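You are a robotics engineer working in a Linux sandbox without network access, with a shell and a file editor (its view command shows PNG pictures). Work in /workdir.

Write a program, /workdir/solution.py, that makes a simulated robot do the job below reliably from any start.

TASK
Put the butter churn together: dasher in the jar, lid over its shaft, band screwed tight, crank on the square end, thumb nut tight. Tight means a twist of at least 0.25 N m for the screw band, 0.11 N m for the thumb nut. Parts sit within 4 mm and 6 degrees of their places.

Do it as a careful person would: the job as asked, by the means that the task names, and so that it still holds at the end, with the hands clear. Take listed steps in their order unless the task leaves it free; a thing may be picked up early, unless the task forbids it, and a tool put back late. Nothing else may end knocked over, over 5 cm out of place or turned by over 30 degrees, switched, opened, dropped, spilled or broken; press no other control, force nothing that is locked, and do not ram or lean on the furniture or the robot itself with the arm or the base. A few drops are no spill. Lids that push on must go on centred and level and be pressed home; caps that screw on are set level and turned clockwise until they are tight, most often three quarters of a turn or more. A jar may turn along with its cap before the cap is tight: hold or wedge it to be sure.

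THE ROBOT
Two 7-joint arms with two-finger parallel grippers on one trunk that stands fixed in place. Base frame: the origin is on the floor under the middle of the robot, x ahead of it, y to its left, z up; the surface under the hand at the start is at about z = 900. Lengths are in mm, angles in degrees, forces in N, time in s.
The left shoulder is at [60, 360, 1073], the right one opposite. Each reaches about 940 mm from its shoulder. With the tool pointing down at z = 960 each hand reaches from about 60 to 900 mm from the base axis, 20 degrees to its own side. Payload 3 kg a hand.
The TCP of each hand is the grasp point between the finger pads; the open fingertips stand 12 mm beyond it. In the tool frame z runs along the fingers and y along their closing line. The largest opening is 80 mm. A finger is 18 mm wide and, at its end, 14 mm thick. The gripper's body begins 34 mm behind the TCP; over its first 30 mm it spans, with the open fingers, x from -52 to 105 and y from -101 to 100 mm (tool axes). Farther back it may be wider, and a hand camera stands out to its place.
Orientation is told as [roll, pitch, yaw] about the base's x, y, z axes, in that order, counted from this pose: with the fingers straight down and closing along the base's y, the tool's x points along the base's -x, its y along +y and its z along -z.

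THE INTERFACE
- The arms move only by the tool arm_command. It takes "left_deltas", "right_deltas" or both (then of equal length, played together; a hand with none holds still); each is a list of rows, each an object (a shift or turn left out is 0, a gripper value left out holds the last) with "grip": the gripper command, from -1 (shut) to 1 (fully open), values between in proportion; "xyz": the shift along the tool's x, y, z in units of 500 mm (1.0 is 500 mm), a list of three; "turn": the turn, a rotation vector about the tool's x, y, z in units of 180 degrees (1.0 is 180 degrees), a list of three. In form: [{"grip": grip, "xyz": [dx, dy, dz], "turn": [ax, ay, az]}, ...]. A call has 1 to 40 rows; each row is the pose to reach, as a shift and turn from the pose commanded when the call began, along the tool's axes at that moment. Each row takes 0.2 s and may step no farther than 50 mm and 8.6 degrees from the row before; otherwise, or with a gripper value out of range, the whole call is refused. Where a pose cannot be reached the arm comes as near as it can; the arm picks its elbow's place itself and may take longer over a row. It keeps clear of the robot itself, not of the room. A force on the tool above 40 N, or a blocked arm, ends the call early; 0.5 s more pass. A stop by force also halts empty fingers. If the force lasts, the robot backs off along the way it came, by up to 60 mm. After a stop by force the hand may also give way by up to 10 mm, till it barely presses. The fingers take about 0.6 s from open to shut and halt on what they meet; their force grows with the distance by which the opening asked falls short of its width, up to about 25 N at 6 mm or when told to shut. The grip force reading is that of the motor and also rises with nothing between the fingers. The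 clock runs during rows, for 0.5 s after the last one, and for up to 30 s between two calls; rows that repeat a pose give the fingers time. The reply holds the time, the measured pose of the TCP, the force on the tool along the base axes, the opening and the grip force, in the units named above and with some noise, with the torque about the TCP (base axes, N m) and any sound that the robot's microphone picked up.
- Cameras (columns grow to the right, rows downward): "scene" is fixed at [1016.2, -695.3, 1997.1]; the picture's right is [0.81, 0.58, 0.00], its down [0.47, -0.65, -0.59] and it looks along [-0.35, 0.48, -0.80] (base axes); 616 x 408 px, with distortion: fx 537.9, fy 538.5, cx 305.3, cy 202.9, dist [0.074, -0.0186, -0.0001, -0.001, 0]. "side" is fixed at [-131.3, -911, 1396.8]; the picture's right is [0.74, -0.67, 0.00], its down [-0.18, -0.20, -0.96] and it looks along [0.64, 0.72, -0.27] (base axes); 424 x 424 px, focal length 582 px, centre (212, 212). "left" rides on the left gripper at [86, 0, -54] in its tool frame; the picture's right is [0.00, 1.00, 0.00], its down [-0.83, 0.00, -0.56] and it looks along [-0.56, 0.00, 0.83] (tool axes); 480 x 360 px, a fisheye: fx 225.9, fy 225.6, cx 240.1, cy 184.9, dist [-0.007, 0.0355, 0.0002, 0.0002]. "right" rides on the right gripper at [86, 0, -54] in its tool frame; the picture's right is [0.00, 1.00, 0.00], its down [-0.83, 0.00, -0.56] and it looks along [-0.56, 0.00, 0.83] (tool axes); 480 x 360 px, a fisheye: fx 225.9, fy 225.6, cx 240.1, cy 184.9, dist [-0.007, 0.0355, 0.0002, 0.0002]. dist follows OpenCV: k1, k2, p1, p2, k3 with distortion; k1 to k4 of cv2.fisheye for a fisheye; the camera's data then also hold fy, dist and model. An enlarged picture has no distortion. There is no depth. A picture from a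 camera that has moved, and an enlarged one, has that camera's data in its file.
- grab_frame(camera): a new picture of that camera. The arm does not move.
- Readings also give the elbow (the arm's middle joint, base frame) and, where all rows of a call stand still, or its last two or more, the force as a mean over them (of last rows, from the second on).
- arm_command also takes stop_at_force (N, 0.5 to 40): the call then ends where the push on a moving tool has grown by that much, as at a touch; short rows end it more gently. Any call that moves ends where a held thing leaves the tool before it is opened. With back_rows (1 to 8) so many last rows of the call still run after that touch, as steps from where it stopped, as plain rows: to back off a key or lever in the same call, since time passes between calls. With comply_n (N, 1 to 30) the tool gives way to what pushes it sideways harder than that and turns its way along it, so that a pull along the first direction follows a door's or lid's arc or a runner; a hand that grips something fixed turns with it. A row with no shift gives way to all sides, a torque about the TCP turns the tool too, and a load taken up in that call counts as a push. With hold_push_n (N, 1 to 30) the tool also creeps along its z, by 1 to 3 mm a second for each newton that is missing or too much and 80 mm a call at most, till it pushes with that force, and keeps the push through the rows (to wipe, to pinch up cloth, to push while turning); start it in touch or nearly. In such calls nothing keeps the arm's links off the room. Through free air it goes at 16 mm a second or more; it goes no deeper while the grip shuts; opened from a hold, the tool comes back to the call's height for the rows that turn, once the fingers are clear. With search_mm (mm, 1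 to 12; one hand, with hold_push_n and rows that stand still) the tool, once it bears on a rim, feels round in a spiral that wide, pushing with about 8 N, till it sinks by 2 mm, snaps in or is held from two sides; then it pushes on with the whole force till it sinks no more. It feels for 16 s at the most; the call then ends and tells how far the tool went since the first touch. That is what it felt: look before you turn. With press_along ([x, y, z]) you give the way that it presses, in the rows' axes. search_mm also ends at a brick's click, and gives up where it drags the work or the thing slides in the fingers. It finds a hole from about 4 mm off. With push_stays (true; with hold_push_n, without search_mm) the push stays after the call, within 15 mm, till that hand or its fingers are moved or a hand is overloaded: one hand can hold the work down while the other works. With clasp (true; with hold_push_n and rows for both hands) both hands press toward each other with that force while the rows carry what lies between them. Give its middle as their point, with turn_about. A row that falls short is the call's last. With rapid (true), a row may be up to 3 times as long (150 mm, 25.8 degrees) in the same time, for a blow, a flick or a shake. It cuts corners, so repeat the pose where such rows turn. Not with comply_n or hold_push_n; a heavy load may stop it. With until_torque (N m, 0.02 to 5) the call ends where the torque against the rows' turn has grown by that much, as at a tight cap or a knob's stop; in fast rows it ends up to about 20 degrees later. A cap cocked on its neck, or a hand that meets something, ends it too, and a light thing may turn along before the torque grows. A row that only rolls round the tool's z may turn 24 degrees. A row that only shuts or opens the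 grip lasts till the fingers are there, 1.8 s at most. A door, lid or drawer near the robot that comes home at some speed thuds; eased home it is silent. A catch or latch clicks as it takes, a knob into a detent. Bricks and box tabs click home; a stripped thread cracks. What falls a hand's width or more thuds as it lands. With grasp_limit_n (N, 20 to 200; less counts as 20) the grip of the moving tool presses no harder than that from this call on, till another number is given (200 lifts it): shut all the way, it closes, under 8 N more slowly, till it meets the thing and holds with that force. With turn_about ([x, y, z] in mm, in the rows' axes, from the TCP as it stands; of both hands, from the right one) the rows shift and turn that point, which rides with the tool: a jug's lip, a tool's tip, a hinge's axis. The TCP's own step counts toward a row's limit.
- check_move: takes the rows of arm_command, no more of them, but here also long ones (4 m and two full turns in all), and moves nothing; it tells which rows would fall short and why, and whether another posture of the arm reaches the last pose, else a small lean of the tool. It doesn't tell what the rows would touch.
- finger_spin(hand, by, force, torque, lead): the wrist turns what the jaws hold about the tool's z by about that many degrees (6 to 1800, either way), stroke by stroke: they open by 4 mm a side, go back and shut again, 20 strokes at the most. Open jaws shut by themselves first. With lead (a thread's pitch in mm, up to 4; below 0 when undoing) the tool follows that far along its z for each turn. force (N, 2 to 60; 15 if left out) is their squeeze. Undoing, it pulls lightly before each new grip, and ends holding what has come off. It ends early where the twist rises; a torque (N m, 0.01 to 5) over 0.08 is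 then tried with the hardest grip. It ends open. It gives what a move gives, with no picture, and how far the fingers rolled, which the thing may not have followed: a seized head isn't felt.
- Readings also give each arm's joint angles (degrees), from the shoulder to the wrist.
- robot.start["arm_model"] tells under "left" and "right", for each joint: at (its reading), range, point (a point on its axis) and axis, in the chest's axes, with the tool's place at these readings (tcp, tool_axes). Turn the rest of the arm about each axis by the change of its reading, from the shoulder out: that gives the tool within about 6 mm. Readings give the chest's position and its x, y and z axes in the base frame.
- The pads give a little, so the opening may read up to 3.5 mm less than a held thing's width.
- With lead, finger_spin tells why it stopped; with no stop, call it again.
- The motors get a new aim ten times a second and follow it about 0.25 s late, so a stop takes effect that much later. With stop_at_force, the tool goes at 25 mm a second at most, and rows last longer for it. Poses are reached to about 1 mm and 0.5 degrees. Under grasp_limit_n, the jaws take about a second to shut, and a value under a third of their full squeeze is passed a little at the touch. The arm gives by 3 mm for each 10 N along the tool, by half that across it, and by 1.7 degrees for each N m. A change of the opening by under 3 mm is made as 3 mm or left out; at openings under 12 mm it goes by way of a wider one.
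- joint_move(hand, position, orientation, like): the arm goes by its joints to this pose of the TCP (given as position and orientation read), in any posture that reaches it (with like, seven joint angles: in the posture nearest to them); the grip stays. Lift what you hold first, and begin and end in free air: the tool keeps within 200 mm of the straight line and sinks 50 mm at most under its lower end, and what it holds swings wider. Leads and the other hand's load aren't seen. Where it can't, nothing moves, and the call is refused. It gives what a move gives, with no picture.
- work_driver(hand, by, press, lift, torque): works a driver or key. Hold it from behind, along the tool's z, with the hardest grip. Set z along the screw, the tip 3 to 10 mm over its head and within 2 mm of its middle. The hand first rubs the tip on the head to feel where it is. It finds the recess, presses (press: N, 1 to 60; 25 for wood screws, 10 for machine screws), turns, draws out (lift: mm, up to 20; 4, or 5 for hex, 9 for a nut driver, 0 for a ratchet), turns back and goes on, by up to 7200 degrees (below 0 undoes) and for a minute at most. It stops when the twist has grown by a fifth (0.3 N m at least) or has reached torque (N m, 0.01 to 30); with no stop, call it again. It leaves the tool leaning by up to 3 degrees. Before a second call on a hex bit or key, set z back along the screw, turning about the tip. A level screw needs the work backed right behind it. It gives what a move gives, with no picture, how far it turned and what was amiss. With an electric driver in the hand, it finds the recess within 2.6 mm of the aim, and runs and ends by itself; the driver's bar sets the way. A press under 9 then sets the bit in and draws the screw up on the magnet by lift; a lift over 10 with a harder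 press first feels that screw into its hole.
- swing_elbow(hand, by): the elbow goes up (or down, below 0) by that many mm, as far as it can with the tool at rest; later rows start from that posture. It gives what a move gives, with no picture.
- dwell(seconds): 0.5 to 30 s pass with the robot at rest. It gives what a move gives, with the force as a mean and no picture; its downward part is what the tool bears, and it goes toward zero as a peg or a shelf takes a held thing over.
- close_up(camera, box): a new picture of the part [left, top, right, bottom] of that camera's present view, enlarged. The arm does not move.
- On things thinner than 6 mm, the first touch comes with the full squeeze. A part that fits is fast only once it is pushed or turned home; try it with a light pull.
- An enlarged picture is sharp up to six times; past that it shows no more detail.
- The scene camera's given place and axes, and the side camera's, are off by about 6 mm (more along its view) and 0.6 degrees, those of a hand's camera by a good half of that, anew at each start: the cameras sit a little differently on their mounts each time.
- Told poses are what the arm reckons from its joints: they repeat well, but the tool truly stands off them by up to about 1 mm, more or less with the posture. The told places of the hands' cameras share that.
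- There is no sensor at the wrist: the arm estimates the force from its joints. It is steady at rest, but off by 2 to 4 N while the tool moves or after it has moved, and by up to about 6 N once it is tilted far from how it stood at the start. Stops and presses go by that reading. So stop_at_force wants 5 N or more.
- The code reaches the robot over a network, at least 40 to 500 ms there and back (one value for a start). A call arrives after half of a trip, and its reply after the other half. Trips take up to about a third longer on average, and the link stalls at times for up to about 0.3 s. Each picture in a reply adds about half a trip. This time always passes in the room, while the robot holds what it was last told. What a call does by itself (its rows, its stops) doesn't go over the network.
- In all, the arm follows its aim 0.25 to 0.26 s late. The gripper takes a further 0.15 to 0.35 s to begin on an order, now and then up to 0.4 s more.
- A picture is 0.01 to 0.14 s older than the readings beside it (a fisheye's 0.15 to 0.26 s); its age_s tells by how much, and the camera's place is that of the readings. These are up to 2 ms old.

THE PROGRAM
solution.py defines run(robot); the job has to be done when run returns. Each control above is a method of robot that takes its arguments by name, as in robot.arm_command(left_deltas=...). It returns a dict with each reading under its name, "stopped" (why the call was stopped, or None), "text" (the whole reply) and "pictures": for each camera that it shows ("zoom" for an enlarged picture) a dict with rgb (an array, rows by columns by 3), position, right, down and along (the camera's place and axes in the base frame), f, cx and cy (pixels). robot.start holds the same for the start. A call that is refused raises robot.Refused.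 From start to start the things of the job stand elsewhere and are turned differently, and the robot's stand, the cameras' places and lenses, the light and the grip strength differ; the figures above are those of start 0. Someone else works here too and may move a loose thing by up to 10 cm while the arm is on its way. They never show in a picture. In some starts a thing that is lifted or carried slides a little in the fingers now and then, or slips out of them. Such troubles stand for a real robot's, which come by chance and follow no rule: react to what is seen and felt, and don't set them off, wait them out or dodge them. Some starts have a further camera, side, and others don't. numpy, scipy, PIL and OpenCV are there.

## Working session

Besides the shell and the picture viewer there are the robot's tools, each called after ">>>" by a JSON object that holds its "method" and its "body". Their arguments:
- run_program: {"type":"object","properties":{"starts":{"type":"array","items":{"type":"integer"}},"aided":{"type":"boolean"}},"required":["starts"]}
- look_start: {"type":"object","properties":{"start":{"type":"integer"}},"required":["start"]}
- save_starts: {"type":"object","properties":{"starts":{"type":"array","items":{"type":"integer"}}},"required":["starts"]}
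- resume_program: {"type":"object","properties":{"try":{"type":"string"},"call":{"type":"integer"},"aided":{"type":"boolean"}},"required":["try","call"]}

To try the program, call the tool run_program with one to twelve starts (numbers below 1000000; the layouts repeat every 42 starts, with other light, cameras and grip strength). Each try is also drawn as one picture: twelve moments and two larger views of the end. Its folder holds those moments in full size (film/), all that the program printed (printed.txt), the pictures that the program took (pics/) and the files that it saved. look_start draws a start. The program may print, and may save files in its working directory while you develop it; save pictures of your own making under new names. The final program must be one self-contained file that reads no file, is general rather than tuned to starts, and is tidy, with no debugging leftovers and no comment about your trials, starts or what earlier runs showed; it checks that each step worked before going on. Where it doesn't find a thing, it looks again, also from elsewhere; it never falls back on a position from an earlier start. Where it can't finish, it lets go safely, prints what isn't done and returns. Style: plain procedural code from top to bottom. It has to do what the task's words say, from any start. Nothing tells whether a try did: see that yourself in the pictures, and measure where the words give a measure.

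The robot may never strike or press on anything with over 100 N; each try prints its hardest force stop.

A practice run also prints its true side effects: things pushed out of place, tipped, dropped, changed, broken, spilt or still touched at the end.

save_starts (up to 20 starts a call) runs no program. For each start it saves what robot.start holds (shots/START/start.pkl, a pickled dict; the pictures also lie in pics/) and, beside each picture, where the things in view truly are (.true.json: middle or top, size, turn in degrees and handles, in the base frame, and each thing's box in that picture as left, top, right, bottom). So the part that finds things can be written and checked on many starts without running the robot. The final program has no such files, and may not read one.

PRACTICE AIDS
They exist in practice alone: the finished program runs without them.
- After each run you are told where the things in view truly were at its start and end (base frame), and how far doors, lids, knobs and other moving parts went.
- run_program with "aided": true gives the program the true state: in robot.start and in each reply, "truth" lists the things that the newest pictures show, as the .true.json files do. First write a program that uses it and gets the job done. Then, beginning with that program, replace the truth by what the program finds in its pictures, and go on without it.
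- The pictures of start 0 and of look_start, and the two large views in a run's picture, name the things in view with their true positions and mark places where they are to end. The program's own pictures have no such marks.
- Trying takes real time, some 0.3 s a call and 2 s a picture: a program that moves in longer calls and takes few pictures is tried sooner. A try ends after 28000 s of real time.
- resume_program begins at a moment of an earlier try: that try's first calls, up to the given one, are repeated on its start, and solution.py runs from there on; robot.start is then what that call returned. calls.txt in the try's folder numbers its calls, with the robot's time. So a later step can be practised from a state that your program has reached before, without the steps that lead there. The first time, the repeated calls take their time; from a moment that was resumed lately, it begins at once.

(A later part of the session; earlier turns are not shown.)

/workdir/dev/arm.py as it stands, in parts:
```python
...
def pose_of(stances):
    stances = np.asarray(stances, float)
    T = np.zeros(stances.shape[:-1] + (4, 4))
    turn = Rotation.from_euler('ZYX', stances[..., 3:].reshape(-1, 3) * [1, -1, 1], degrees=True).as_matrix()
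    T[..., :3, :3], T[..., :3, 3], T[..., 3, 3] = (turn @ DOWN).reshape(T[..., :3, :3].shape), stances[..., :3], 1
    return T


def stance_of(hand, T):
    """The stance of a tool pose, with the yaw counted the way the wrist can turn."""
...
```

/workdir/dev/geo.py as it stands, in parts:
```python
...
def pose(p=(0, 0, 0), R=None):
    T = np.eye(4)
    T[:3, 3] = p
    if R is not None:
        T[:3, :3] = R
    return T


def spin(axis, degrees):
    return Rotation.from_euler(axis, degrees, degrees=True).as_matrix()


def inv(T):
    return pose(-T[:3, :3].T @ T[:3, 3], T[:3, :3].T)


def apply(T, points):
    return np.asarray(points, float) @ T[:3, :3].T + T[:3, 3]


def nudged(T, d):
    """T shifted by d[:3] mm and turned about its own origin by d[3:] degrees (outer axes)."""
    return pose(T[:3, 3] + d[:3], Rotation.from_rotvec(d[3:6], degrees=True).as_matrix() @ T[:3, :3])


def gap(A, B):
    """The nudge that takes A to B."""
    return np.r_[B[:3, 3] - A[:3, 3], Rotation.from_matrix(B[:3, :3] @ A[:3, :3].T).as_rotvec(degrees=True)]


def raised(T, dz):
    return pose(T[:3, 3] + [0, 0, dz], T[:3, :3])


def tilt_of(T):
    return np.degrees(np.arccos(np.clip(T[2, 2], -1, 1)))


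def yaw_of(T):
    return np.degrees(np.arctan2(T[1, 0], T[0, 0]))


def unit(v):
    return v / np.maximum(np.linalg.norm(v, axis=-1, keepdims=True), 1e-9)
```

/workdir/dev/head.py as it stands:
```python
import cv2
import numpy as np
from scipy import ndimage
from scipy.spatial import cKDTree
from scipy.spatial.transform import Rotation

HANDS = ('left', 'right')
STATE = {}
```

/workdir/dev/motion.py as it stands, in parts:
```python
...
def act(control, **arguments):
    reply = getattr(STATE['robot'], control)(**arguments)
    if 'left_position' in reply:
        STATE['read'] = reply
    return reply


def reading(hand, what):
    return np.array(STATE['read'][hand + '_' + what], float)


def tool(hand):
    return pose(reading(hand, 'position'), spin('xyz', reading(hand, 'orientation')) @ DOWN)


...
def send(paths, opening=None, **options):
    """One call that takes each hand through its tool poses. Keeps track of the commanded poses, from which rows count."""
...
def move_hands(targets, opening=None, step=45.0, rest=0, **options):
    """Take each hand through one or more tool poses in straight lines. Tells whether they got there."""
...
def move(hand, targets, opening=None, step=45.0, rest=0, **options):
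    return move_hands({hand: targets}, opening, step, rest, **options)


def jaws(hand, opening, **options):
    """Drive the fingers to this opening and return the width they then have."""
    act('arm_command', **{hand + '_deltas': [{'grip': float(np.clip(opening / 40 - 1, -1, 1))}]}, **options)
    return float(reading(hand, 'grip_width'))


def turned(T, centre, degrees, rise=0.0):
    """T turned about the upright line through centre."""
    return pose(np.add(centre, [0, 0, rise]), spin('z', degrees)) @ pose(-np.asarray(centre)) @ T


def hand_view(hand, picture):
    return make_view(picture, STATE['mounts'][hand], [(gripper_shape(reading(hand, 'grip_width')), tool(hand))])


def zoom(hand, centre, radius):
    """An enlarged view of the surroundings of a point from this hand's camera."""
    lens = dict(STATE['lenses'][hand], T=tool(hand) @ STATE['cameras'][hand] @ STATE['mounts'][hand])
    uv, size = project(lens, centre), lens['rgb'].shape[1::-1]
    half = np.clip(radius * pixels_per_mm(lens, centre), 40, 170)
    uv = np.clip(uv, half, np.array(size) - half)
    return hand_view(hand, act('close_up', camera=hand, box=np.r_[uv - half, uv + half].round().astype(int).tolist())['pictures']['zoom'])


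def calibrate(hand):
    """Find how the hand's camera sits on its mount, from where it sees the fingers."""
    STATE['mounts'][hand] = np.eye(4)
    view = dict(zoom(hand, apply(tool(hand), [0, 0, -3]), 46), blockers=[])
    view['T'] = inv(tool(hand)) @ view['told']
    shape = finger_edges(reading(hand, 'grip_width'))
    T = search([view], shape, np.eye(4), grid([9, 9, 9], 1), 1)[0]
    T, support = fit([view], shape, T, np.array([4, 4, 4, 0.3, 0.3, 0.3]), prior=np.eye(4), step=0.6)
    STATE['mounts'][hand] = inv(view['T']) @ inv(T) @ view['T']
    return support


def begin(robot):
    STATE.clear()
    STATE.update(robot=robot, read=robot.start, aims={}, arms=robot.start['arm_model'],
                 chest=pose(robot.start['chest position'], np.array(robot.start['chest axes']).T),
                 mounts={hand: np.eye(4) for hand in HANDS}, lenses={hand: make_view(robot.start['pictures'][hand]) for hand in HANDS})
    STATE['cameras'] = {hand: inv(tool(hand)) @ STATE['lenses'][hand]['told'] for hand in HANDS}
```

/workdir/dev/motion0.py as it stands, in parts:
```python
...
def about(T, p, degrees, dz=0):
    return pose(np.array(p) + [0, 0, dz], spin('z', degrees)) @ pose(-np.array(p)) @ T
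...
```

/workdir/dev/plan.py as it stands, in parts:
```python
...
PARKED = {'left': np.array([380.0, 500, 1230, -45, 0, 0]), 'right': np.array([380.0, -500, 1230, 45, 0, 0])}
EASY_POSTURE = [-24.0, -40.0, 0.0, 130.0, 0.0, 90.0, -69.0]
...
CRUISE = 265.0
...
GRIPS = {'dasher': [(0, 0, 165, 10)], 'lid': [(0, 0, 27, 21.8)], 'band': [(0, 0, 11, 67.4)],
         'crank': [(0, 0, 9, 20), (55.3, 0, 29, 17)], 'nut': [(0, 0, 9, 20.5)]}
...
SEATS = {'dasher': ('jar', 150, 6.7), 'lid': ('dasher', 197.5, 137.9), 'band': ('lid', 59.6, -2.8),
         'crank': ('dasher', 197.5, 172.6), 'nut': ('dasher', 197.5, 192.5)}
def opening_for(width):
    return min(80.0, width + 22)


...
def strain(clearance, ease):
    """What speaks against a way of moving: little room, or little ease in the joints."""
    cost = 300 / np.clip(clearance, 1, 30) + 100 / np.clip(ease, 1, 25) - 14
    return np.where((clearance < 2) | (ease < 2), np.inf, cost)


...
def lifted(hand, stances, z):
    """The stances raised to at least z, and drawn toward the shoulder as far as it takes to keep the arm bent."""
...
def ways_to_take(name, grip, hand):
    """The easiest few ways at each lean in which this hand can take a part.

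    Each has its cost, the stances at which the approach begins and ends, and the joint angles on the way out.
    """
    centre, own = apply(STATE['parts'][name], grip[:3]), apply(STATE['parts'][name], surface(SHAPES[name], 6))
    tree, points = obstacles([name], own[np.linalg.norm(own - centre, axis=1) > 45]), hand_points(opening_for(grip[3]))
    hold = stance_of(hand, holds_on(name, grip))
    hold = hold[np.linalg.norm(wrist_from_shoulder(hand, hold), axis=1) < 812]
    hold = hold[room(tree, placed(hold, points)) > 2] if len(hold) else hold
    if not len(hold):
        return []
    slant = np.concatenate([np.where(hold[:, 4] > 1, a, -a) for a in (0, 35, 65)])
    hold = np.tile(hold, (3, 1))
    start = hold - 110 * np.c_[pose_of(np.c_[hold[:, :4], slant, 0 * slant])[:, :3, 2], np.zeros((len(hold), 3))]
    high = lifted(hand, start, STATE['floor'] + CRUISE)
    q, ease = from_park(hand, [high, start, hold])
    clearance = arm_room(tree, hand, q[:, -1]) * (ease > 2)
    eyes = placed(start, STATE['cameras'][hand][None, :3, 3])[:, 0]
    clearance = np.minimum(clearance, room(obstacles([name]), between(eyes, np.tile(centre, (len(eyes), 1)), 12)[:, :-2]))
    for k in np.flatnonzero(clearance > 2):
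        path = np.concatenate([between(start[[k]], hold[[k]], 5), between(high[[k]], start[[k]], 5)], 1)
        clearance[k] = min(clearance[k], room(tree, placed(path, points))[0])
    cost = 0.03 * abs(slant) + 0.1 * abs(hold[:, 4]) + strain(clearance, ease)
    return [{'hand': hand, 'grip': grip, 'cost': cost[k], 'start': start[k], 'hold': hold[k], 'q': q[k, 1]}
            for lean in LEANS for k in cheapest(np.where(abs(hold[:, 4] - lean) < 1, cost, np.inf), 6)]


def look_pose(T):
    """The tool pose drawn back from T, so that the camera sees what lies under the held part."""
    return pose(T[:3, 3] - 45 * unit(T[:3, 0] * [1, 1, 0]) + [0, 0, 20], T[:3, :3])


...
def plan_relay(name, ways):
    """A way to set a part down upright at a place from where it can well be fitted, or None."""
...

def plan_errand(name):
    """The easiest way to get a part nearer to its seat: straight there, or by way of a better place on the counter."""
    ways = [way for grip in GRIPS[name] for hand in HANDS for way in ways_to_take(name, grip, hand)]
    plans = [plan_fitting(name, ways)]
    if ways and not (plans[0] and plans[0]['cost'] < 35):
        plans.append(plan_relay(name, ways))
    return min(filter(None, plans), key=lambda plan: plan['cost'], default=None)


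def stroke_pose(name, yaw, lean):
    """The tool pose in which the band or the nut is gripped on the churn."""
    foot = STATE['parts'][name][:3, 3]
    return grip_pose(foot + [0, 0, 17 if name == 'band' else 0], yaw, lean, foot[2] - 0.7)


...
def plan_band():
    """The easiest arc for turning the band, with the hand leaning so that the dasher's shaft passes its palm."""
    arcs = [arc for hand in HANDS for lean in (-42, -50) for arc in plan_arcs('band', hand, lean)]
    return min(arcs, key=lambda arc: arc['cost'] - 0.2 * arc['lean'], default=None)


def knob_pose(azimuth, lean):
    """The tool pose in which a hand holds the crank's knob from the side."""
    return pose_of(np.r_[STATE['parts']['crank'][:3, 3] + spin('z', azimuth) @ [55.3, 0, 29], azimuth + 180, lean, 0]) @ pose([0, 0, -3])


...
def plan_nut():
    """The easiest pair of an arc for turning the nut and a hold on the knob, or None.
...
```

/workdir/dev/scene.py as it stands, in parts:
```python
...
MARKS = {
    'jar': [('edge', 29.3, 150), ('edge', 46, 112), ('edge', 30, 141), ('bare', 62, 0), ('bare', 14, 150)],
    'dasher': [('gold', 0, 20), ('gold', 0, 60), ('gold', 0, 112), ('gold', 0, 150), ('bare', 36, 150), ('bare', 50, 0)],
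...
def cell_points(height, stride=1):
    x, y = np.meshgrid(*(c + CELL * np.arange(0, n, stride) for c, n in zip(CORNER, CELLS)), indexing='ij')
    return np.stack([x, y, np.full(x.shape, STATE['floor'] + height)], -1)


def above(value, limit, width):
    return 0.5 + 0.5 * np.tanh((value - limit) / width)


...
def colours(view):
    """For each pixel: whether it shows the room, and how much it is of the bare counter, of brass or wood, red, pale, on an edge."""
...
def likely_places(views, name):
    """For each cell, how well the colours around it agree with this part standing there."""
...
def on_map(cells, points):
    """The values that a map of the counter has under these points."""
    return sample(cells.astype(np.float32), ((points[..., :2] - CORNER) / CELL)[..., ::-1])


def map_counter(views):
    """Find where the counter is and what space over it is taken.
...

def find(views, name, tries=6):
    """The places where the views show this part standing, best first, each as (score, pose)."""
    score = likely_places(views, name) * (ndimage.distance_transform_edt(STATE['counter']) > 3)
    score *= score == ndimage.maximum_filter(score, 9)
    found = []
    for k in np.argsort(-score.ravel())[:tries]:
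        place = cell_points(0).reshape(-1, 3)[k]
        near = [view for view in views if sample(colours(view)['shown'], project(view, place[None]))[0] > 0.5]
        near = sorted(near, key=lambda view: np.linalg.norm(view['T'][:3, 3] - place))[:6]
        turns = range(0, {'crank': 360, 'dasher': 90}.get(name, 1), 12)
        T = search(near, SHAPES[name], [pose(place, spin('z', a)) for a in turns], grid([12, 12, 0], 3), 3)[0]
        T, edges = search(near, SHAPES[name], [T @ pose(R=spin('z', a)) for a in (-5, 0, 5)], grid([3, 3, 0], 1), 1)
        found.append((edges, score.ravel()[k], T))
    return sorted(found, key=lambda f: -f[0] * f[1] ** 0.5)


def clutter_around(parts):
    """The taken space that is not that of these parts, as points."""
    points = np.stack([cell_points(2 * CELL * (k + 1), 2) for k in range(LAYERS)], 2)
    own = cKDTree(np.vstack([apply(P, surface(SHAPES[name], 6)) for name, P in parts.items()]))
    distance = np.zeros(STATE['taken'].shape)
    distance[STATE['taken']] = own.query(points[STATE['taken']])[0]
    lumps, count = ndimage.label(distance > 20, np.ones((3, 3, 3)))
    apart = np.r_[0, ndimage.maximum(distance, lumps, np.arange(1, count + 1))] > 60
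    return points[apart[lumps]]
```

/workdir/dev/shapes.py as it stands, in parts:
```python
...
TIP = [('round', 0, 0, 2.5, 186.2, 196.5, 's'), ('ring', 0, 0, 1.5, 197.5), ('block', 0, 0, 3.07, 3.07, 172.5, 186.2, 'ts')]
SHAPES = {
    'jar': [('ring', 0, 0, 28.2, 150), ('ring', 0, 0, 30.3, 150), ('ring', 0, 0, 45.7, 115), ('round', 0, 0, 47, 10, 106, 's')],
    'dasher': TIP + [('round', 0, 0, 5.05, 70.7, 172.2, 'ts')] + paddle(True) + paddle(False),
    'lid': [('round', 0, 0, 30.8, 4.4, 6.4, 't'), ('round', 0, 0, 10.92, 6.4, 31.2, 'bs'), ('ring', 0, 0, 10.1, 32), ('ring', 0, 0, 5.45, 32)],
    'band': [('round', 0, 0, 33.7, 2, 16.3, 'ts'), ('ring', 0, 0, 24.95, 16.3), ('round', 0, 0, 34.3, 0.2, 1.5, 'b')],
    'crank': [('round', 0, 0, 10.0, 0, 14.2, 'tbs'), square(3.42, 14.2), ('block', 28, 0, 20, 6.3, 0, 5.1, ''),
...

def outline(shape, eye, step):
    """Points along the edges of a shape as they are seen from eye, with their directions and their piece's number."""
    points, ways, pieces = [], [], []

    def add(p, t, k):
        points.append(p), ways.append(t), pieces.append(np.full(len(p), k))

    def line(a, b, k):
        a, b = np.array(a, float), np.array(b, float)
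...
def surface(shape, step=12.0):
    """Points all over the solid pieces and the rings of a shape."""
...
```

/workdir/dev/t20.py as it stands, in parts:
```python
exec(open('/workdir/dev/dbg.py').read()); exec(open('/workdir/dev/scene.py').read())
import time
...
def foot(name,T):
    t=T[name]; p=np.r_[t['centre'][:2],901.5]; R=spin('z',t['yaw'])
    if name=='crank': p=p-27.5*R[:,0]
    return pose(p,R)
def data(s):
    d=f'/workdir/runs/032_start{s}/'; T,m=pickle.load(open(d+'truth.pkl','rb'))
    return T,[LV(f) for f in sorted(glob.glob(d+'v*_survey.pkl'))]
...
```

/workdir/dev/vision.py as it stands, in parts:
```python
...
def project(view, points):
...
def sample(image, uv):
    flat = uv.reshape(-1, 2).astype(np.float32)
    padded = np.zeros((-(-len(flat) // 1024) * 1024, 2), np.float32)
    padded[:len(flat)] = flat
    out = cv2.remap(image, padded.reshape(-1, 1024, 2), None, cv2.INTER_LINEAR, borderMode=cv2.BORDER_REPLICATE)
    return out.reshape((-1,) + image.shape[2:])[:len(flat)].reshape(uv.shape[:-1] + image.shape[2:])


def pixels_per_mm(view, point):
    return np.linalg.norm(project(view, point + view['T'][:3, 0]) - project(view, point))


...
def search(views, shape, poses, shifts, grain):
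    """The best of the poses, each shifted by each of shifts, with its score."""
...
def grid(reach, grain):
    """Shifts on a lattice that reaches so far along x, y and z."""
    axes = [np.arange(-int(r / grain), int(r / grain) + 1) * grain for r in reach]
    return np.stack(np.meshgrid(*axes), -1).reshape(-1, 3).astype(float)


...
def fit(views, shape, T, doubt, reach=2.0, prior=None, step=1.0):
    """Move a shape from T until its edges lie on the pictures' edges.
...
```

```bash
cd /workdir/dev && python3 - <<'E'
s=open('motion.py').read()
i=s.index('def zoom'); j=s.index('def calibrate')
s=s[:i]+'''def zoom(hand, points, border=10.0):
    """An enlarged view of these points and so many mm around them from this hand's camera."""
    lens = dict(STATE['lenses'][hand], T=tool(hand) @ STATE['cameras'][hand] @ STATE['mounts'][hand])
    size = np.array(lens['rgb'].shape[1::-1])
    uv = np.clip(project(lens, points), 0, size)
    half = np.clip(np.ptp(uv, axis=0).max() / 2 + border * pixels_per_mm(lens, points.mean(0)), 40, 170)
    middle = np.clip((uv.min(0) + uv.max(0)) / 2, half, size - half)
    box = np.r_[middle - half, middle + half].round().astype(int).tolist()
    return keep(hand_view(hand, act('close_up', camera=hand, box=box)['pictures']['zoom']), hand)  # dev
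    return hand_view(hand, act('close_up', camera=hand, box=box)['pictures']['zoom'])


'''+s[j:]
s=s.replace("zoom(hand, apply(tool(hand), [0, 0, -3]), 46)","zoom(hand, apply(tool(hand), [[0, 0, -3]]), 46)")
s=s.replace("aims={}, arms","aims={}, trails={}, postures={}, parts={}, fitted=[], held=None, failed=[], floor=901.0,\n                 arms")
s=s.replace("""        STATE['read'] = reply
""","""        STATE['read'] = reply
    heard(reply)  # dev
""")
open('motion.py','w').write(s)
s=open('shapes.py').read()
s=s.replace('''def outline(''','''def raised_shape(shape, dz):
    pieces = []
    for kind, *d in shape:
        if kind == 'line':
            pieces.append((kind, [(x, y, z + dz) for x, y, z in d[0]]))
        else:
            pieces.append((kind, *d[:3], d[3] + dz) if kind == 'ring' else (kind, *d[:-3], d[-3] + dz, d[-2] + dz, d[-1]))
    return pieces


def outline(''')
open('shapes.py','w').write(s)
s=open('scene.py').read()
i=s.index('def find(');j=s.index('def clutter_around')
s=s[:i]+'''def find(views, name, shape, also=()):
    """Where the views show this part standing, among the likeliest places and those given: its pose and its score."""
    likely = likely_places(views, name) * (ndimage.distance_transform_edt(STATE['counter']) > 3)
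    peaks = np.argsort(-(likely * (likely == ndimage.maximum_filter(likely, 9))).ravel())[:6]
    found = []
    for place in list(cell_points(0).reshape(-1, 3)[peaks]) + list(also):
        near = [view for view in views if sample(colours(view)['shown'], project(view, place[None]))[0] > 0.5]
        near = sorted(near, key=lambda view: np.linalg.norm(view['T'][:3, 3] - place))[:6]
        turns = range(0, {'crank': 360, 'dasher': 90}.get(name, 1), 12)
        T = search(near, shape, [pose(place, spin('z', a)) for a in turns], grid([12, 12, 0], 3), 3)[0]
        found.append(search(near, shape, [T @ pose(R=spin('z', a)) for a in (-5, 0, 5)], grid([3, 3, 0], 1), 1))
    return max(found, key=lambda f: f[1] * (on_map(ndimage.maximum_filter(likely, 5), f[0][None, :3, 3])[0] + 0.01) ** 0.25)


'''+s[j:]
s=s.replace("('bare', 62, 0), ('bare', 14, 150)]","('bare', 62, 0)]")
open('scene.py','w').write(s)
s=open('plan.py').read()
s=s.replace("""    cost = 0.03 * abs(slant) + 0.1 * abs(hold[:, 4]) + strain(clearance, ease)
""","""    cost = 0.03 * abs(slant) + 0.1 * abs(hold[:, 4]) + strain(clearance, ease)
    cost += sum(40 * (abs(hold - other)[:, :5] < [25, 25, 25, 25, 10]).all(1) for other in STATE['failed'])
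""")
s=s.replace('''def plan_errand(name):''','''def plan_errand(name, ways):''')
s=s.replace("""    ways = [way for grip in GRIPS[name] for hand in HANDS for way in ways_to_take(name, grip, hand)]
    plans = [plan_fitting""","""    plans = [plan_fitting""")
open('plan.py','w').write(s)
E
cat > job.py <<'E'


# ---------------------------------------------------------------- finding and measuring the parts

# Where the left hand looks the counter over from, as x, y, yaw and lean; the right hand mirrors it.
SURVEY = [(480, 160, 0, 0), (450, 380, 0, 0), (660, 380, 0, 0), (660, 160, 0, 0),
          (700, 330, -110, -15), (760, 340, -175, -30), (790, 135, -190, -30), (590, 170, -190, -30)]

# The least edge score at which a part counts as found from afar.
FOUND = {'jar': 0.3, 'dasher': 0.42, 'lid': 0.5, 'band': 0.5, 'crank': 0.45, 'nut': 0.4}

# What is looked at to aim a part, in the frame of the part that guides it.
SHAFT = TIP + [('round', 0, 0, 5.05, 148, 172.2, 'ts')]
SIGHTS = {'dasher': SHAPES['jar'], 'lid': SHAFT, 'band': SHAPES['lid'][1:] + raised_shape(TIP[:2], -137.9),
          'crank': TIP + [('round', 0, 0, 5.05, 170, 172.2, 't')], 'nut': TIP[:2] + [('round', 0, 0, 10, 173, 187, 'ts')]}


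class Setback(Exception):
    """A step did not go as meant."""


def go(hand, targets, opening=None, **options):
    if not move(hand, targets, opening, **options):
        raise Setback('the %s hand did not get there (%s)' % (hand, STATE['read']['stopped'] or 'out of reach'))


def enter(hand, corners, opening=None, **options):
    """Move through corners by which the hand can back out again."""
    for corner in corners:
        STATE['trails'].setdefault(hand, []).append(corner)
    go(hand, corners, opening, **options)


def park(hand):
    """Back out the way the hand came, and bring the arm to its easy posture at the parking place."""
    move(hand, STATE['trails'].pop(hand, [])[::-1] + [pose_of(PARKED[hand])])
    if abs(reading(hand, 'joint angles') - EASY_POSTURE).max() > 20:
        act('joint_move', hand=hand, position=PARKED[hand][:3].tolist(), orientation=[0.0, 0.0, PARKED[hand][3]], like=EASY_POSTURE)
        STATE['aims'].pop(hand, None)
    STATE['postures'][hand] = reading(hand, 'joint angles')


def move_churn(name, T):
    """Note a new pose of one of the churn's parts; the others keep to its axis."""
    for other in ['jar'] + STATE['fitted']:
        STATE['parts'][other] = pose(np.r_[T[:2, 3], STATE['parts'][other][2, 3]], STATE['parts'][other][:3, :3])
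    STATE['parts'][name] = T


def churn_shape():
    """The round parts of the churn as far as it is put together, in the jar's frame."""
    pieces = {'dasher': SHAFT[:2] + SHAFT[3:], 'crank': SHAPES['crank'][:1]}
    jar = STATE['parts']['jar'][2, 3] if STATE['fitted'] else 0
    return SHAPES['jar'] + [piece for name in STATE['fitted'] for piece in raised_shape(pieces.get(name, SHAPES[name]), STATE['parts'][name][2, 3] - jar)]


def look_over_counter(height):
    """Views of the counter from both hands as they sweep over it at this height."""
    views = []
    for x, y, yaw, lean in SURVEY:
        move_hands({hand: pose_of([x, s * y, STATE['floor'] + height, s * yaw, lean, 0]) for hand, s in zip(HANDS, (1, -1))}, 40, rest=2)
        for hand in HANDS:
            if np.allclose(STATE['mounts'][hand], np.eye(4)):
                calibrate(hand)
            views.append(hand_view(hand, act('grab_frame', camera=hand)['pictures'][hand]))
            keep(views[-1], hand, 'survey')  # dev
    move_hands({hand: pose_of(PARKED[hand]) for hand in HANDS})
    for hand in HANDS:
        park(hand)
    return views


def survey():
    """Find the jar, the loose parts and whatever else stands about. What is not found is looked for again from elsewhere."""
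    views = []
    for height in (300, 270):
        views += look_over_counter(height)
        map_counter(views[-16:])
        before = [np.r_[STATE['parts']['jar'][:2, 3], STATE['floor']]] if STATE['parts'] else []
        found = {name: find(views, name, SHAPES[name]) for name in SEATS if name not in STATE['fitted']}
        found['jar'] = find(views, 'jar', churn_shape(), before)
        missing = [name for name, (_, score) in found.items() if score < FOUND[name]]
        note('survey', *['%s %.0f,%.0f %.2f' % (name, T[0, 3], T[1, 3], score) for name, (T, score) in found.items()])  # dev
        if not missing:
            break
    if 'jar' in missing:
        raise Setback('the jar was not found')
    STATE['parts'] = {name: STATE['parts'][name] for name in STATE['fitted']}
    STATE['parts'].update({name: T for name, (T, _) in found.items() if name not in missing})
    move_churn('jar', found['jar'][0])
    STATE['clutter'] = clutter_around(STATE['parts'])


def look_at(hand, shape, T, border=10.0):
    return zoom(hand, apply(T, outline(shape, np.array([0.0, 200, 300]), 4)[0]), border)


def behind(view, names):
    """The view, with what these parts hide left out."""
    return dict(view, blockers=view['blockers'] + [(SHAPES[name], STATE['parts'][name]) for name in names])


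def locate(views, shape, T, reach, turns=0, tilt=0.0):
    """Fit a shape that stands within so many mm and degrees of T. Returns its pose and how well the views bear it out."""
    grain = 1 if reach <= 6 else 2
    poses = [T @ pose(R=spin('z', a)) for a in np.arange(-turns, turns + 1, 5)]
    T = search(views, shape, poses, grid([reach, reach, 0], grain), grain)[0]
    return fit(views, shape, T, np.array([3, 3, 2, tilt, tilt, 5 * (turns > 0)]))


def measure_held(view, hand, name):
    """Find how the part now sits in the fingers; it may have slid or swung between them."""
    shape, T, G = SHAPES[name], tool(hand), STATE['held'][2]
    still = fit([view], shape, T @ G, np.array([0.3, 0.3, 0.3, 0.6, 0.6, 1.5 * (name in ('crank', 'dasher'))]), 1.0 + (name == 'dasher'))[0]
    slid = search([view], shape, [T @ pose(R=spin('y', a)) @ G for a in range(-24, 25, 2)], grid([9, 0, 9], 1) @ T[:3, :3].T, 1)[0]
    slid = fit([view], shape, slid, np.array([2, 2, 2, 2, 2, 4 * (name in ('crank', 'dasher'))]))[0]
    scores = [search([view], shape, P, np.zeros((1, 3)), 0.5)[1] for P in (still, slid)]
    note('held', name, gap(T @ G, still), gap(T @ G, slid), np.array(scores))  # dev
    STATE['parts'][name] = slid if scores[1] > 1.2 * scores[0] else still
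    STATE['held'] = (hand, name, inv(T) @ STATE['parts'][name])


# ---------------------------------------------------------------- taking and placing


def grip(hand, name, width):
    if not width - 4.5 < jaws(hand, 0) < width + 2:
        raise Setback('the %s is not between the fingers as it should be' % name)
    note('grip', name, reading(hand, 'grip_width'), reading(hand, 'grip_force'))  # dev


def take(name, plan):
    """Come down on a part, aiming anew on the way, and grip it."""
    hand, P = plan['hand'], STATE['parts'][name]
    hold, start = pose_of(plan['hold']), pose_of(plan['start'])
    place, way_out = inv(P) @ hold, start[:3, 3] - hold[:3, 3]
    enter(hand, [pose_of(lifted(hand, plan['start'][None], STATE['floor'] + CRUISE)[0]), start], opening_for(plan['grip'][3]), rest=1)
    views, turns = [], 10 * (name in ('crank', 'dasher'))
    for share, reach in ((1, 12), (0.35, 3), (0, 2)):
        if share < 1:
            hold = P @ place if name == 'crank' else pose(hold[:3, 3] + P[:3, 3] - STATE['parts'][name][:3, 3], hold[:3, :3])
            STATE['parts'][name] = P
            go(hand, nudged(hold, np.r_[share * way_out, 0, 0, 0]), step=5, stop_at_force=9)
        views = views[-1:] + [look_at(hand, SHAPES[name], P, reach + 8)]
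        P, support = locate(views, SHAPES[name], P, reach, turns)
        note('see', name, P, support)  # dev
        if support < 0.3:
            raise Setback('the %s is not where it was' % name)
    STATE['trails'][hand][-1] = nudged(hold, np.r_[way_out, 0, 0, 0])
    grip(hand, name, plan['grip'][3])
    G = inv(tool(hand)) @ P
    G[1, 3] -= apply(G, plan['grip'][:3])[1]
    STATE['held'] = (hand, name, G)


def lower(hand, seat, entry, drift=np.zeros(3)):
    """Feel down to the tool pose seat, slowly where the part enters. Returns the height over seat at which it stops.

    The hand comes down beside seat by drift and takes that up over the last 30 mm.
    """
    height = np.inf
    for _ in range(4):
        heights = [tool(hand)[2, 3] - seat[2, 3]]
        while heights[-1] > -4:
            heights.append(heights[-1] - (5 if 12 < heights[-1] < entry - 28 else 1.6))
        rows = [nudged(seat, np.r_[drift * np.clip((z - 8) / 22, 0, 1) + [0, 0, z], 0, 0, 0]) for z in heights[1:]]
        all(send({hand: rows[k:k + 40]}, stop_at_force=6) for k in range(0, len(rows), 40))
        before, height = height, tool(hand)[2, 3] - seat[2, 3]
        note('lower', round(height, 1), reading(hand, 'force'), reading(hand, 'grip_width'))  # dev
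        if reading(hand, 'grip_width') < 4:
            raise Setback('the part slipped out of the fingers')
        if height < 2 or height > before - 1:
            break
    return height


def let_go(hand, width):
    jaws(hand, opening_for(width))
    STATE['held'] = None


def set_down(name, plan):
    """Stand the held part on the counter."""
    hand = plan['hand']
    go(hand, raised(plan['goal'] @ inv(STATE['held'][2]), 25), step=20, rest=1)
    measure_held(look_at(hand, SHAPES[name], tool(hand) @ STATE['held'][2]), hand, name)
    seat = plan['goal'] @ inv(STATE['held'][2])
    go(hand, raised(seat, 14), step=5)
    if lower(hand, seat, 0) > 6:
        raise Setback('something is in the way of the %s' % name)
    let_go(hand, plan['grip'][3])
    STATE['parts'][name] = plan['goal']


def aim_at_seat(name, plan):
    """Look at the held part and its guide from two sides and from straight above. Returns the tool pose at the seat."""
    hand, (guide, entry, seat) = plan['hand'], SEATS[name]
    turn = inv(STATE['parts'][guide]) @ plan['goal'] if name == 'crank' else None
    looks = [(45, 20, entry + 30), (45, -20, entry + 30), (0, 0, entry + 10)] + [(0, 0, 20)] * (name == 'band')
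    views, target = [], plan['goal'] @ inv(STATE['held'][2])
    for back, side, height in looks:
        go(hand, nudged(target, np.r_[-back * unit(target[:3, 0] * [1, 1, 0]) + side * target[:3, 1] + [0, 0, height - seat], 0, 0, 0]), step=20, rest=1)
        top = apply(STATE['parts'][guide], outline(SIGHTS[name], np.array([0.0, 200, 300]), 4)[0])
        view = zoom(hand, np.vstack([top[top[:, 2] > top[:, 2].max() - 60], apply(tool(hand) @ STATE['held'][2], surface(SHAPES[name]))]), 6 if views else 14)
        measure_held(view, hand, name)
        views.append(behind(view, [name] * (name != 'band')))
        T, support = locate(views, SIGHTS[name], STATE['parts'][guide], 3 if views[1:] else 12, 45 * (name in ('lid', 'crank')) * (len(views) == 1) + 5 * (name == 'crank'))
        note('see', guide, T, support)  # dev
        if support < 0.25:
            raise Setback('the churn is not where it was')
        move_churn(guide, T)
        target = (T @ turn if name == 'crank' else pose(raised(T, seat)[:3, 3], plan['goal'][:3, :3])) @ inv(STATE['held'][2])
    return target, views


def check_seat(name, hand, seat):
    """Rise from a part that was let go of, and see that it sits at its height and level."""
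    guide, entry, height = SEATS[name]
    expected, views = STATE['parts'][name], []
    shape = SHAFT if name == 'dasher' else SHAPES[name]
    over = raised(seat, 40 if name in ('dasher', 'crank', 'nut') else entry - height + 10)
    for T in (over, look_pose(over)):
        go(hand, T, step=20, rest=1)
        views.append(behind(look_at(hand, shape, expected), [other for other in STATE['fitted'] if other != 'band']))
    T, support = locate(views, shape, expected, 4, 10 * (name in ('dasher', 'crank')), 0 if name in ('dasher', 'nut') else 4)
    over_guide = T[2, 3] - STATE['parts'][guide][2, 3] - height
    note('seated', name, T, support, 'over %.1f' % over_guide)  # dev
    if support < 0.3 or over_guide > 3.5 or tilt_of(T) > (11 if name == 'crank' else 5):
        raise Setback('the %s does not sit right' % name)
    STATE['fitted'].append(name)
    move_churn(name, pose(T[:3, 3], spin('z', yaw_of(T))))


def fit_on(name, plan):
    """Bring the held part down onto its seat on the churn and let go."""
    hand, (guide, entry, height) = plan['hand'], SEATS[name]
    jar = STATE['parts']['jar']
    for attempt in range(3):
        seat, views = aim_at_seat(name, plan)
        drift = np.zeros(3)
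        if name == 'lid':
            mouth, support = locate(views[:2], SHAPES['jar'], STATE['parts']['jar'], 4)
            note('see', 'jar', mouth, support)  # dev
            drift = np.clip(STATE['parts'][guide][:3, 3] - mouth[:3, 3], -3, 3) * [1, 1, 0]
            seat = nudged(seat, np.r_[-drift, 0, 0, 0])
        if lower(hand, seat, entry - height, drift) < 3.5:
            break
        go(hand, raised(tool(hand), entry - height + 12 - (tool(hand)[2, 3] - seat[2, 3])), step=10)
    else:
        raise Setback('the %s does not go down onto its seat' % name)
    STATE['parts'][name] = tool(hand) @ STATE['held'][2]
    let_go(hand, plan['grip'][3])
    check_seat(name, hand, tool(hand))


def carry(name, plan):
    """Carry the held part to where the plan takes it, and leave it there."""
    hand = plan['hand']
    go(hand, STATE['trails'].pop(hand, [])[-1:] + [pose_of(plan['high']), pose_of(plan['near'])], step=30)
    STATE['trails'][hand] = [pose_of(plan['near'])]
    (set_down if plan.get('relay') else fit_on)(name, plan)
    park(hand)


def run_errand(name):
    """Take a loose part and fit it, or stand it where it can better be taken from."""
    if name not in STATE['parts']:
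        raise Setback('the %s was not found' % name)
    plan = plan_errand(name, [way for grip in GRIPS[name] for hand in HANDS for way in ways_to_take(name, grip, hand)])
    if not plan:
        raise Setback('there is no clear way to take the %s' % name)
    note('PLAN', name, plan['hand'], 'relay' * ('relay' in plan), round(plan['cost']), plan['hold'][:5].round(), plan['seat'][:5].round(), np.round(plan['dbg']))  # dev
    STATE['failed'].append(plan['hold'])
    take(name, plan)
    carry(name, plan)
    STATE['failed'].pop()


# ---------------------------------------------------------------- screwing tight


def stroke(name, arc, yaw, span, push=0, **options):
    """Grip the band or the nut at this yaw, turn it clockwise, let go and swing back. Tells whether the turn ran to its end."""
    hand, width, first = arc['hand'], GRIPS[name][0][3], stroke_pose(name, yaw, arc['lean'])
    go(hand, first, step=10)
    grip(hand, name, width)
    rows = [turned(first, STATE['parts'][name][:3, 3], -a) for a in np.linspace(0, span, max(int(span / 7.9) + 2, 9))[1:]]
    if push:
        options.update(hold_push_n=push, press_along=(first[:3, :3].T @ [0, 0, -1]).tolist())
    whole = send({hand: [first] * (4 if push else 0) + rows}, **options)
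    note('stroke', round(span), whole, gap(first, tool(hand))[[0, 1, 2, 5]], reading(hand, 'force'), reading(hand, 'moment')[2], rel(name))  # dev
    jaws(hand, opening_for(width) if name == 'band' else 33)
    go(hand, [raised(tool(hand), first[2, 3] - tool(hand)[2, 3]), first], rest=1)
    return whole


def follow_churn(hand, name, pointer):
    """Measure the band or the nut anew, and return by how many degrees the pointer (dasher or crank) has turned clockwise."""
    shape, period = (TIP, 90) if pointer == 'dasher' else (SHAPES['crank'], 360)
    before = STATE['parts'][pointer]
    view = look_at(hand, SHAPES['band'] + raised_shape(TIP, -131), STATE['parts'][name]) if name == 'band' else zoom(hand, before[None, :3, 3] + [0, 0, 15], 70)
    T, support = locate([behind(view, ['lid', 'dasher'] * (name == 'band'))], SHAPES[name], STATE['parts'][name], 5)
    if support < 0.25:
        raise Setback('the %s is not where it was' % name)
    move_churn(name, T)
    STATE['parts'][pointer], support2 = locate([behind(view, ['nut'] * (name == 'nut'))], shape, STATE['parts'][pointer], 1, period // 2)
    note('follow', name, T, support, STATE['parts'][pointer], support2)  # dev
    return (yaw_of(before) - yaw_of(STATE['parts'][pointer]) + 10) % period - 10


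def come_to_turn(name, arc, pointer):
    """Bring the turning hand down around the band or the nut."""
    hand = arc['hand']
    enter(hand, [pose_of(arc['high']), raised(stroke_pose(name, arc['yaw'], arc['lean']), 70)], opening_for(GRIPS[name][0][3]))
    for height in (25, 0):
        go(hand, raised(stroke_pose(name, arc['yaw'], arc['lean']), height), step=5, stop_at_force=9)
        follow_churn(hand, name, pointer)


def tighten_band():
    """Turn the band until the jar turns along, and then on with the jar wedged against the counter by a hard push.

    The dasher stands in the jar, so its square end shows when the jar turns.
    """
    arc = plan_band()
    if not arc:
        raise Setback('there is no room to turn the band')
    note('PLAN band', arc['hand'], arc['lean'], arc['yaw'], arc['span'])  # dev
    come_to_turn('band', arc, 'dasher')
    for span, push, most in ((arc['span'], 12, 900), (30, 25, 300)):
        for _ in range(most // span):
            stroke('band', arc, arc['yaw'], span, push)
            if follow_churn(arc['hand'], 'band', 'dasher') > 10:
                break
        else:
            raise Setback('the band does not get tight')
    park(arc['hand'])


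def tighten_nut():
    """Run the nut down until the crank turns along, bring the knob round to the other hand, and tighten while that holds it."""
    pair = plan_nut()
    if not pair:
        raise Setback('there is no room to turn the nut')
    arc, hold = pair
    hand, helper = arc['hand'], hold['hand']
    note('PLAN nut', hand, arc['lean'], arc['yaw'], arc['span'], hold['azimuth'], hold['lean'], hold['lead'])  # dev
    come_to_turn('nut', arc, 'crank')
    span, down = arc['span'], False
    for _ in range(3600 // span):
        stroke('nut', arc, arc['yaw'], span, 9)
        down |= follow_churn(hand, 'nut', 'crank') > 20
        to_go = (yaw_of(STATE['parts']['crank']) - hold['azimuth'] + 10) % 360 - 10
        if down and to_go < 10:
            break
        span = min(arc['span'], to_go) if down else span
    else:
        raise Setback('the nut does not run down')
    yaw = hold['azimuth'] + to_go + hold['lead']
    go(hand, stroke_pose('nut', yaw, arc['lean']))
    knob = knob_pose(hold['azimuth'] + to_go, hold['lean'])
    enter(helper, [pose_of(hold['high']), knob @ pose([0, 0, -70])], 40)
    go(helper, knob, step=5, stop_at_force=9)
    stops = 0
    for count in range(16):
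        go(helper, knob, 21)
        stops = 0 if stroke('nut', arc, yaw, 30, until_torque=0.3 if count < 10 else 0.22) else stops + 1
        if stops == 3:
            break
    jaws(helper, 40)
    park(helper)
    park(hand)
    if stops < 3:
        raise Setback('the nut does not get tight')


# ---------------------------------------------------------------- the job


def recover():
    """After a setback: stand down what is held, withdraw both hands and look the counter over again."""
    if STATE['held'] and reading(STATE['held'][0], 'grip_width') > 4:
        hand, name, G = STATE['held']
        move(hand, STATE['trails'].pop(hand, [])[::-1], step=20)
        STATE['parts'][name], here = tool(hand) @ G, stance_of(hand, tool(hand))
        plan = plan_relay(name, [{'hand': hand, 'grip': GRIPS[name][0], 'cost': 0, 'start': here, 'hold': here, 'q': reading(hand, 'joint angles')}])
        if plan:
            carry(name, plan)
    STATE['held'] = None
    for hand in HANDS:
        jaws(hand, min(80, reading(hand, 'grip_width') + 20))
        park(hand)
    survey()


def run(robot):
    begin(robot)
    survey()
    for name in SEATS:
        for attempt in range(5):
            try:
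                while name not in STATE['fitted']:
                    run_errand(name)
                if name in ('band', 'nut'):
                    (tighten_band if name == 'band' else tighten_nut)()
                break
            except Setback as why:
                note('SETBACK', why)  # dev
                tell()  # dev
                return  # dev
                recover()
        checkpoint(name)  # dev
    tell()  # dev
E
cat > dev.py <<'E'

import pickle, types
np.set_printoptions(suppress=True, linewidth=250, precision=2)
LOG = []
def note(*a):
    out = []
    for x in a:
        if isinstance(x, np.ndarray) and x.shape == (4, 4): x = '(%.1f %.1f %.1f y%.1f t%.1f)' % (*x[:3, 3], yaw_of(x), tilt_of(x))
        elif isinstance(x, (float, np.floating)) or (isinstance(x, np.ndarray) and x.ndim == 0): x = '%.2f' % x
        out.append(str(x))
    line = '%d c%d v%d ' % (STATE['read']['time_s'], STATE.get('calls', 0), STATE.get('n', 0)) + ' '.join(out)
    with open('log.txt', 'a') as f: f.write(line + '\n')
    if a[0] in ('SETBACK', 'SOUND'): print(line)
def heard(reply):
    STATE['calls'] = STATE.get('calls', 0) + 1
    for t in reply.get('truth') or []:
        if t['name'] != 'lid': STATE.setdefault('truth', {})[t['name'].split()[-1]] = t
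    for l in reply['text'].split('\n'):
        if any(w in l.lower() for w in ('sound', 'thud', 'crack', 'click', 'microphone', 'heard')): note('SOUND', l[:150])
def rel(name):
    T = STATE.get('truth', {}); a = {'band': 'jar', 'nut': 'crank'}[name]
    return '' if name not in T or a not in T else 'rel %.0f %s %.0f' % ((T[name]['yaw'] - T[a]['yaw']) % 360, a, T[a]['yaw'])
def tell():
    act('grab_frame', camera='scene'); T = STATE.get('truth', {})
    note('TRUTH', ' '.join(f"{k}{[int(x) for x in T[k]['centre']]}y{T[k]['yaw']:.0f}t{T[k]['tilt']}" for k in SHAPES if k in T))
def keep(v, hand, name='z'):
    STATE['n'] = STATE.get('n', 0) + 1
    pickle.dump(dict(v, tool=tool(hand), tone=None, hand=hand, width=float(reading(hand, 'grip_width')), parts=dict(STATE['parts']), held=STATE['held']), open('v%03d_%s.pkl' % (STATE['n'], name), 'wb'))
    return v
def checkpoint(name):
    note('CHECKPOINT', name)
    pickle.dump({k: v for k, v in STATE.items() if k != 'robot'}, open('state_%s.pkl' % name, 'wb'))
E
cat > b.sh <<'E'
#!/bin/bash
cd /workdir/dev; cat head.py geo.py shapes.py vision.py arm.py motion.py scene.py plan.py job.py dev.py $1 > ../solution.py; python3 -m py_compile ../solution.py; python3 -m pyflakes ../solution.py 2>/dev/null
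E
sed -i "s/    survey()\n    for name/XX/" job.py; python3 - <<'E'
s=open('/workdir/dev/job.py').read()
s=s.replace("""    begin(robot)
    survey()
""","""    begin(robot)
    survey()
    checkpoint('survey')  # dev
""")
open('/workdir/dev/job.py','w').write(s)
E
./b.sh; cat > t21.py <<'E'
__name__='x'; exec(open('/workdir/dev/t20.py').read())
for s in S:
    T,V=data(s); map_counter(V); o=''
    for n in SHAPES:
        P,sc=find(V,n,SHAPES[n]); o+=f' {n} {sc:.2f}({np.linalg.norm((P-foot(n,T))[:2,3]):.0f})'
    print(s,o)
E
python3 t21.py 2>&1 | grep -v Warn
```

```text
0  jar 0.39(1) dasher 0.57(1) lid 0.83(1) band 0.84(0) crank 0.71(1) nut 0.56(2)
2  jar 0.39(1) dasher 0.58(2) lid 0.77(3) band 0.84(2) crank 0.64(2) nut 0.48(2)
3  jar 0.47(1) dasher 0.57(1) lid 0.72(0) band 0.86(0) crank 0.68(2) nut 0.65(1)
5  jar 0.38(1) dasher 0.59(0) lid 0.78(1) band 0.85(1) crank 0.60(1) nut 0.62(0)
8  jar 0.45(1) dasher 0.61(2) lid 0.81(2) band 0.76(1) crank 0.64(2) nut 0.59(1)
9  jar 0.42(1) dasher 0.58(2) lid 0.82(2) band 0.81(1) crank 0.62(1) nut 0.65(1)
12  jar 0.44(0) dasher 0.63(1) lid 0.80(1) band 0.87(0) crank 0.68(2) nut 0.64(1)
15  jar 0.38(1) dasher 0.61(1) lid 0.80(0) band 0.80(0) crank 0.69(1) nut 0.64(1)
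17  jar 0.43(1) dasher 0.54(2) lid 0.76(2) band 0.83(2) crank 0.68(2) nut 0.65(4)
18  jar 0.44(2) dasher 0.56(0) lid 0.72(2) band 0.77(2) crank 0.59(2) nut 0.67(2)
25  jar 0.49(0) dasher 0.62(2) lid 0.77(1) band 0.82(1) crank 0.64(0) nut 0.48(1)
28  jar 0.39(1) dasher 0.60(0) lid 0.78(0) band 0.85(0) crank 0.63(0) nut 0.64(1)
```

>>> {"method": "run_program", "body": {"starts": [0,20], "aided": true}}

```text
start 0: the program ran to its end; ended at 390 s after 172 calls; force stops 0; side effects: churn crank is still touched; picture: runs/034_start0/film.png
truly, at the start (base frame, mm): churn jar middle [662.0, -11.0, 975.0], turned -11.0 degrees; wooden dasher middle [790.0, -9.0, 999.0], turned 105.0 degrees; churn lid middle [673.0, 147.0, 916.0], turned -155.0 degrees; crank middle [711.0, -212.0, 921.0], turned -76.0 degrees; screw band middle [714.0, -316.0, 908.0], turned 101.0 degrees; thumb nut middle [770.0, -102.0, 907.0], turned -138.0 degrees; mesh strainer middle [920.0, -341.0, 1018.0], turned -38.0 degrees; mixing bowl middle [961.0, -374.0, 974.0], turned -90.0 degrees; salt shaker middle [916.0, -494.0, 935.0], turned -90.0 degrees
truly, at the end (base frame, mm): churn jar middle [673.0, -22.0, 975.0], turned 103.0 degrees; wooden dasher middle [672.0, -22.0, 1006.0], turned -150.0 degrees; churn lid middle [672.0, -22.0, 1061.0], turned -30.0 degrees; crank middle [685.0, -21.0, 1153.0], turned -83.0 degrees; screw band middle [673.0, -22.0, 1046.0], turned 131.0 degrees; thumb nut middle [770.0, -102.0, 907.0], turned -138.0 degrees; measuring cup middle [970.0, 140.0, 926.0], turned -15.0 degrees; spoon middle [960.0, 20.0, 909.0], turned 10.0 degrees; top drawer middle [845.0, 75.0, 778.0], slid to 0.0 (shut 0.0, open 465.0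)
truly, parts that move: top drawer slides from 0 (shut) to 465 (open) mm: 0 at the start, 0 to 0 on the way, 0 at the end; second drawer slides from 0 (shut) to 465 (open) mm: 0 at the start, 0 to 0 on the way, 0 at the end; left pantry cupboard door turns from 0 (shut) to 108 (open) degrees: 0 at the start, 0 to 0 on the way, 0 at the end
solution.py:699: RuntimeWarning: invalid value encountered in cast
  distance[low] = tree.query(points[low], distance_upper_bound=enough)[0]
389 c171 v61 SETBACK the right hand did not get there (out of reach)

start 20: the program ran to its end; ended at 144 s after 69 calls; force stops 0; side effects: churn dasher is still touched; picture: runs/034_start20/film.png
truly, at the start (base frame, mm): churn jar middle [537.0, 13.0, 975.0], turned 52.0 degrees; wooden dasher middle [661.0, 24.0, 999.0], turned 143.0 degrees; churn lid middle [550.0, 129.0, 916.0], turned -97.0 degrees; crank middle [606.0, -314.0, 921.0], turned 20.0 degrees; screw band middle [547.0, -232.0, 908.0], turned 21.0 degrees; thumb nut middle [527.0, -127.0, 907.0], turned 67.0 degrees; measuring cup middle [820.0, 190.0, 926.0], turned -15.0 degrees; sponge middle [800.0, 360.0, 916.0]; mesh strainer middle [770.0, -291.0, 1018.0], turned -38.0 degrees; spoon middle [810.0, 70.0, 909.0], turned 10.0 degrees; lid middle [980.0, 90.0, 1031.0], turned -55.0 degrees; mixing bowl middle [811.0, -324.0, 974.0], turned -90.0 degrees; heavy cream carton middle [980.0, 90.0, 966.0], turned -55.0 degrees; top drawer middle [695.0, 125.0, 778.0], slid to 0.0 (shut 0.0, open 465.0); raisin dish middle [980.0, 210.0, 923.0], turned -90.0 degrees; salt shaker middle [766.0, -444.0, 935.0], turned -90.0 degrees
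truly, at the end (base frame, mm): churn jar middle [537.0, 13.0, 975.0], turned 52.0 degrees; wooden dasher middle [540.0, 14.0, 1155.0], turned 135.0 degrees; churn lid middle [550.0, 129.0, 916.0], turned -97.0 degrees; crank middle [606.0, -314.0, 921.0], turned 20.0 degrees; screw band middle [547.0, -232.0, 908.0], turned 21.0 degrees; thumb nut middle [527.0, -127.0, 907.0], turned 67.0 degrees; measuring cup middle [820.0, 190.0, 926.0], turned -15.0 degrees; spoon middle [810.0, 70.0, 909.0], turned 10.0 degrees
truly, parts that move: top drawer slides from 0 (shut) to 465 (open) mm: 0 at the start, 0 to 0 on the way, 0 at the end
solution.py:699: RuntimeWarning: invalid value encountered in cast
  distance[low] = tree.query(points[low], distance_upper_bound=enough)[0]
143 c68 v30 SETBACK the dasher does not go down onto its seat
```

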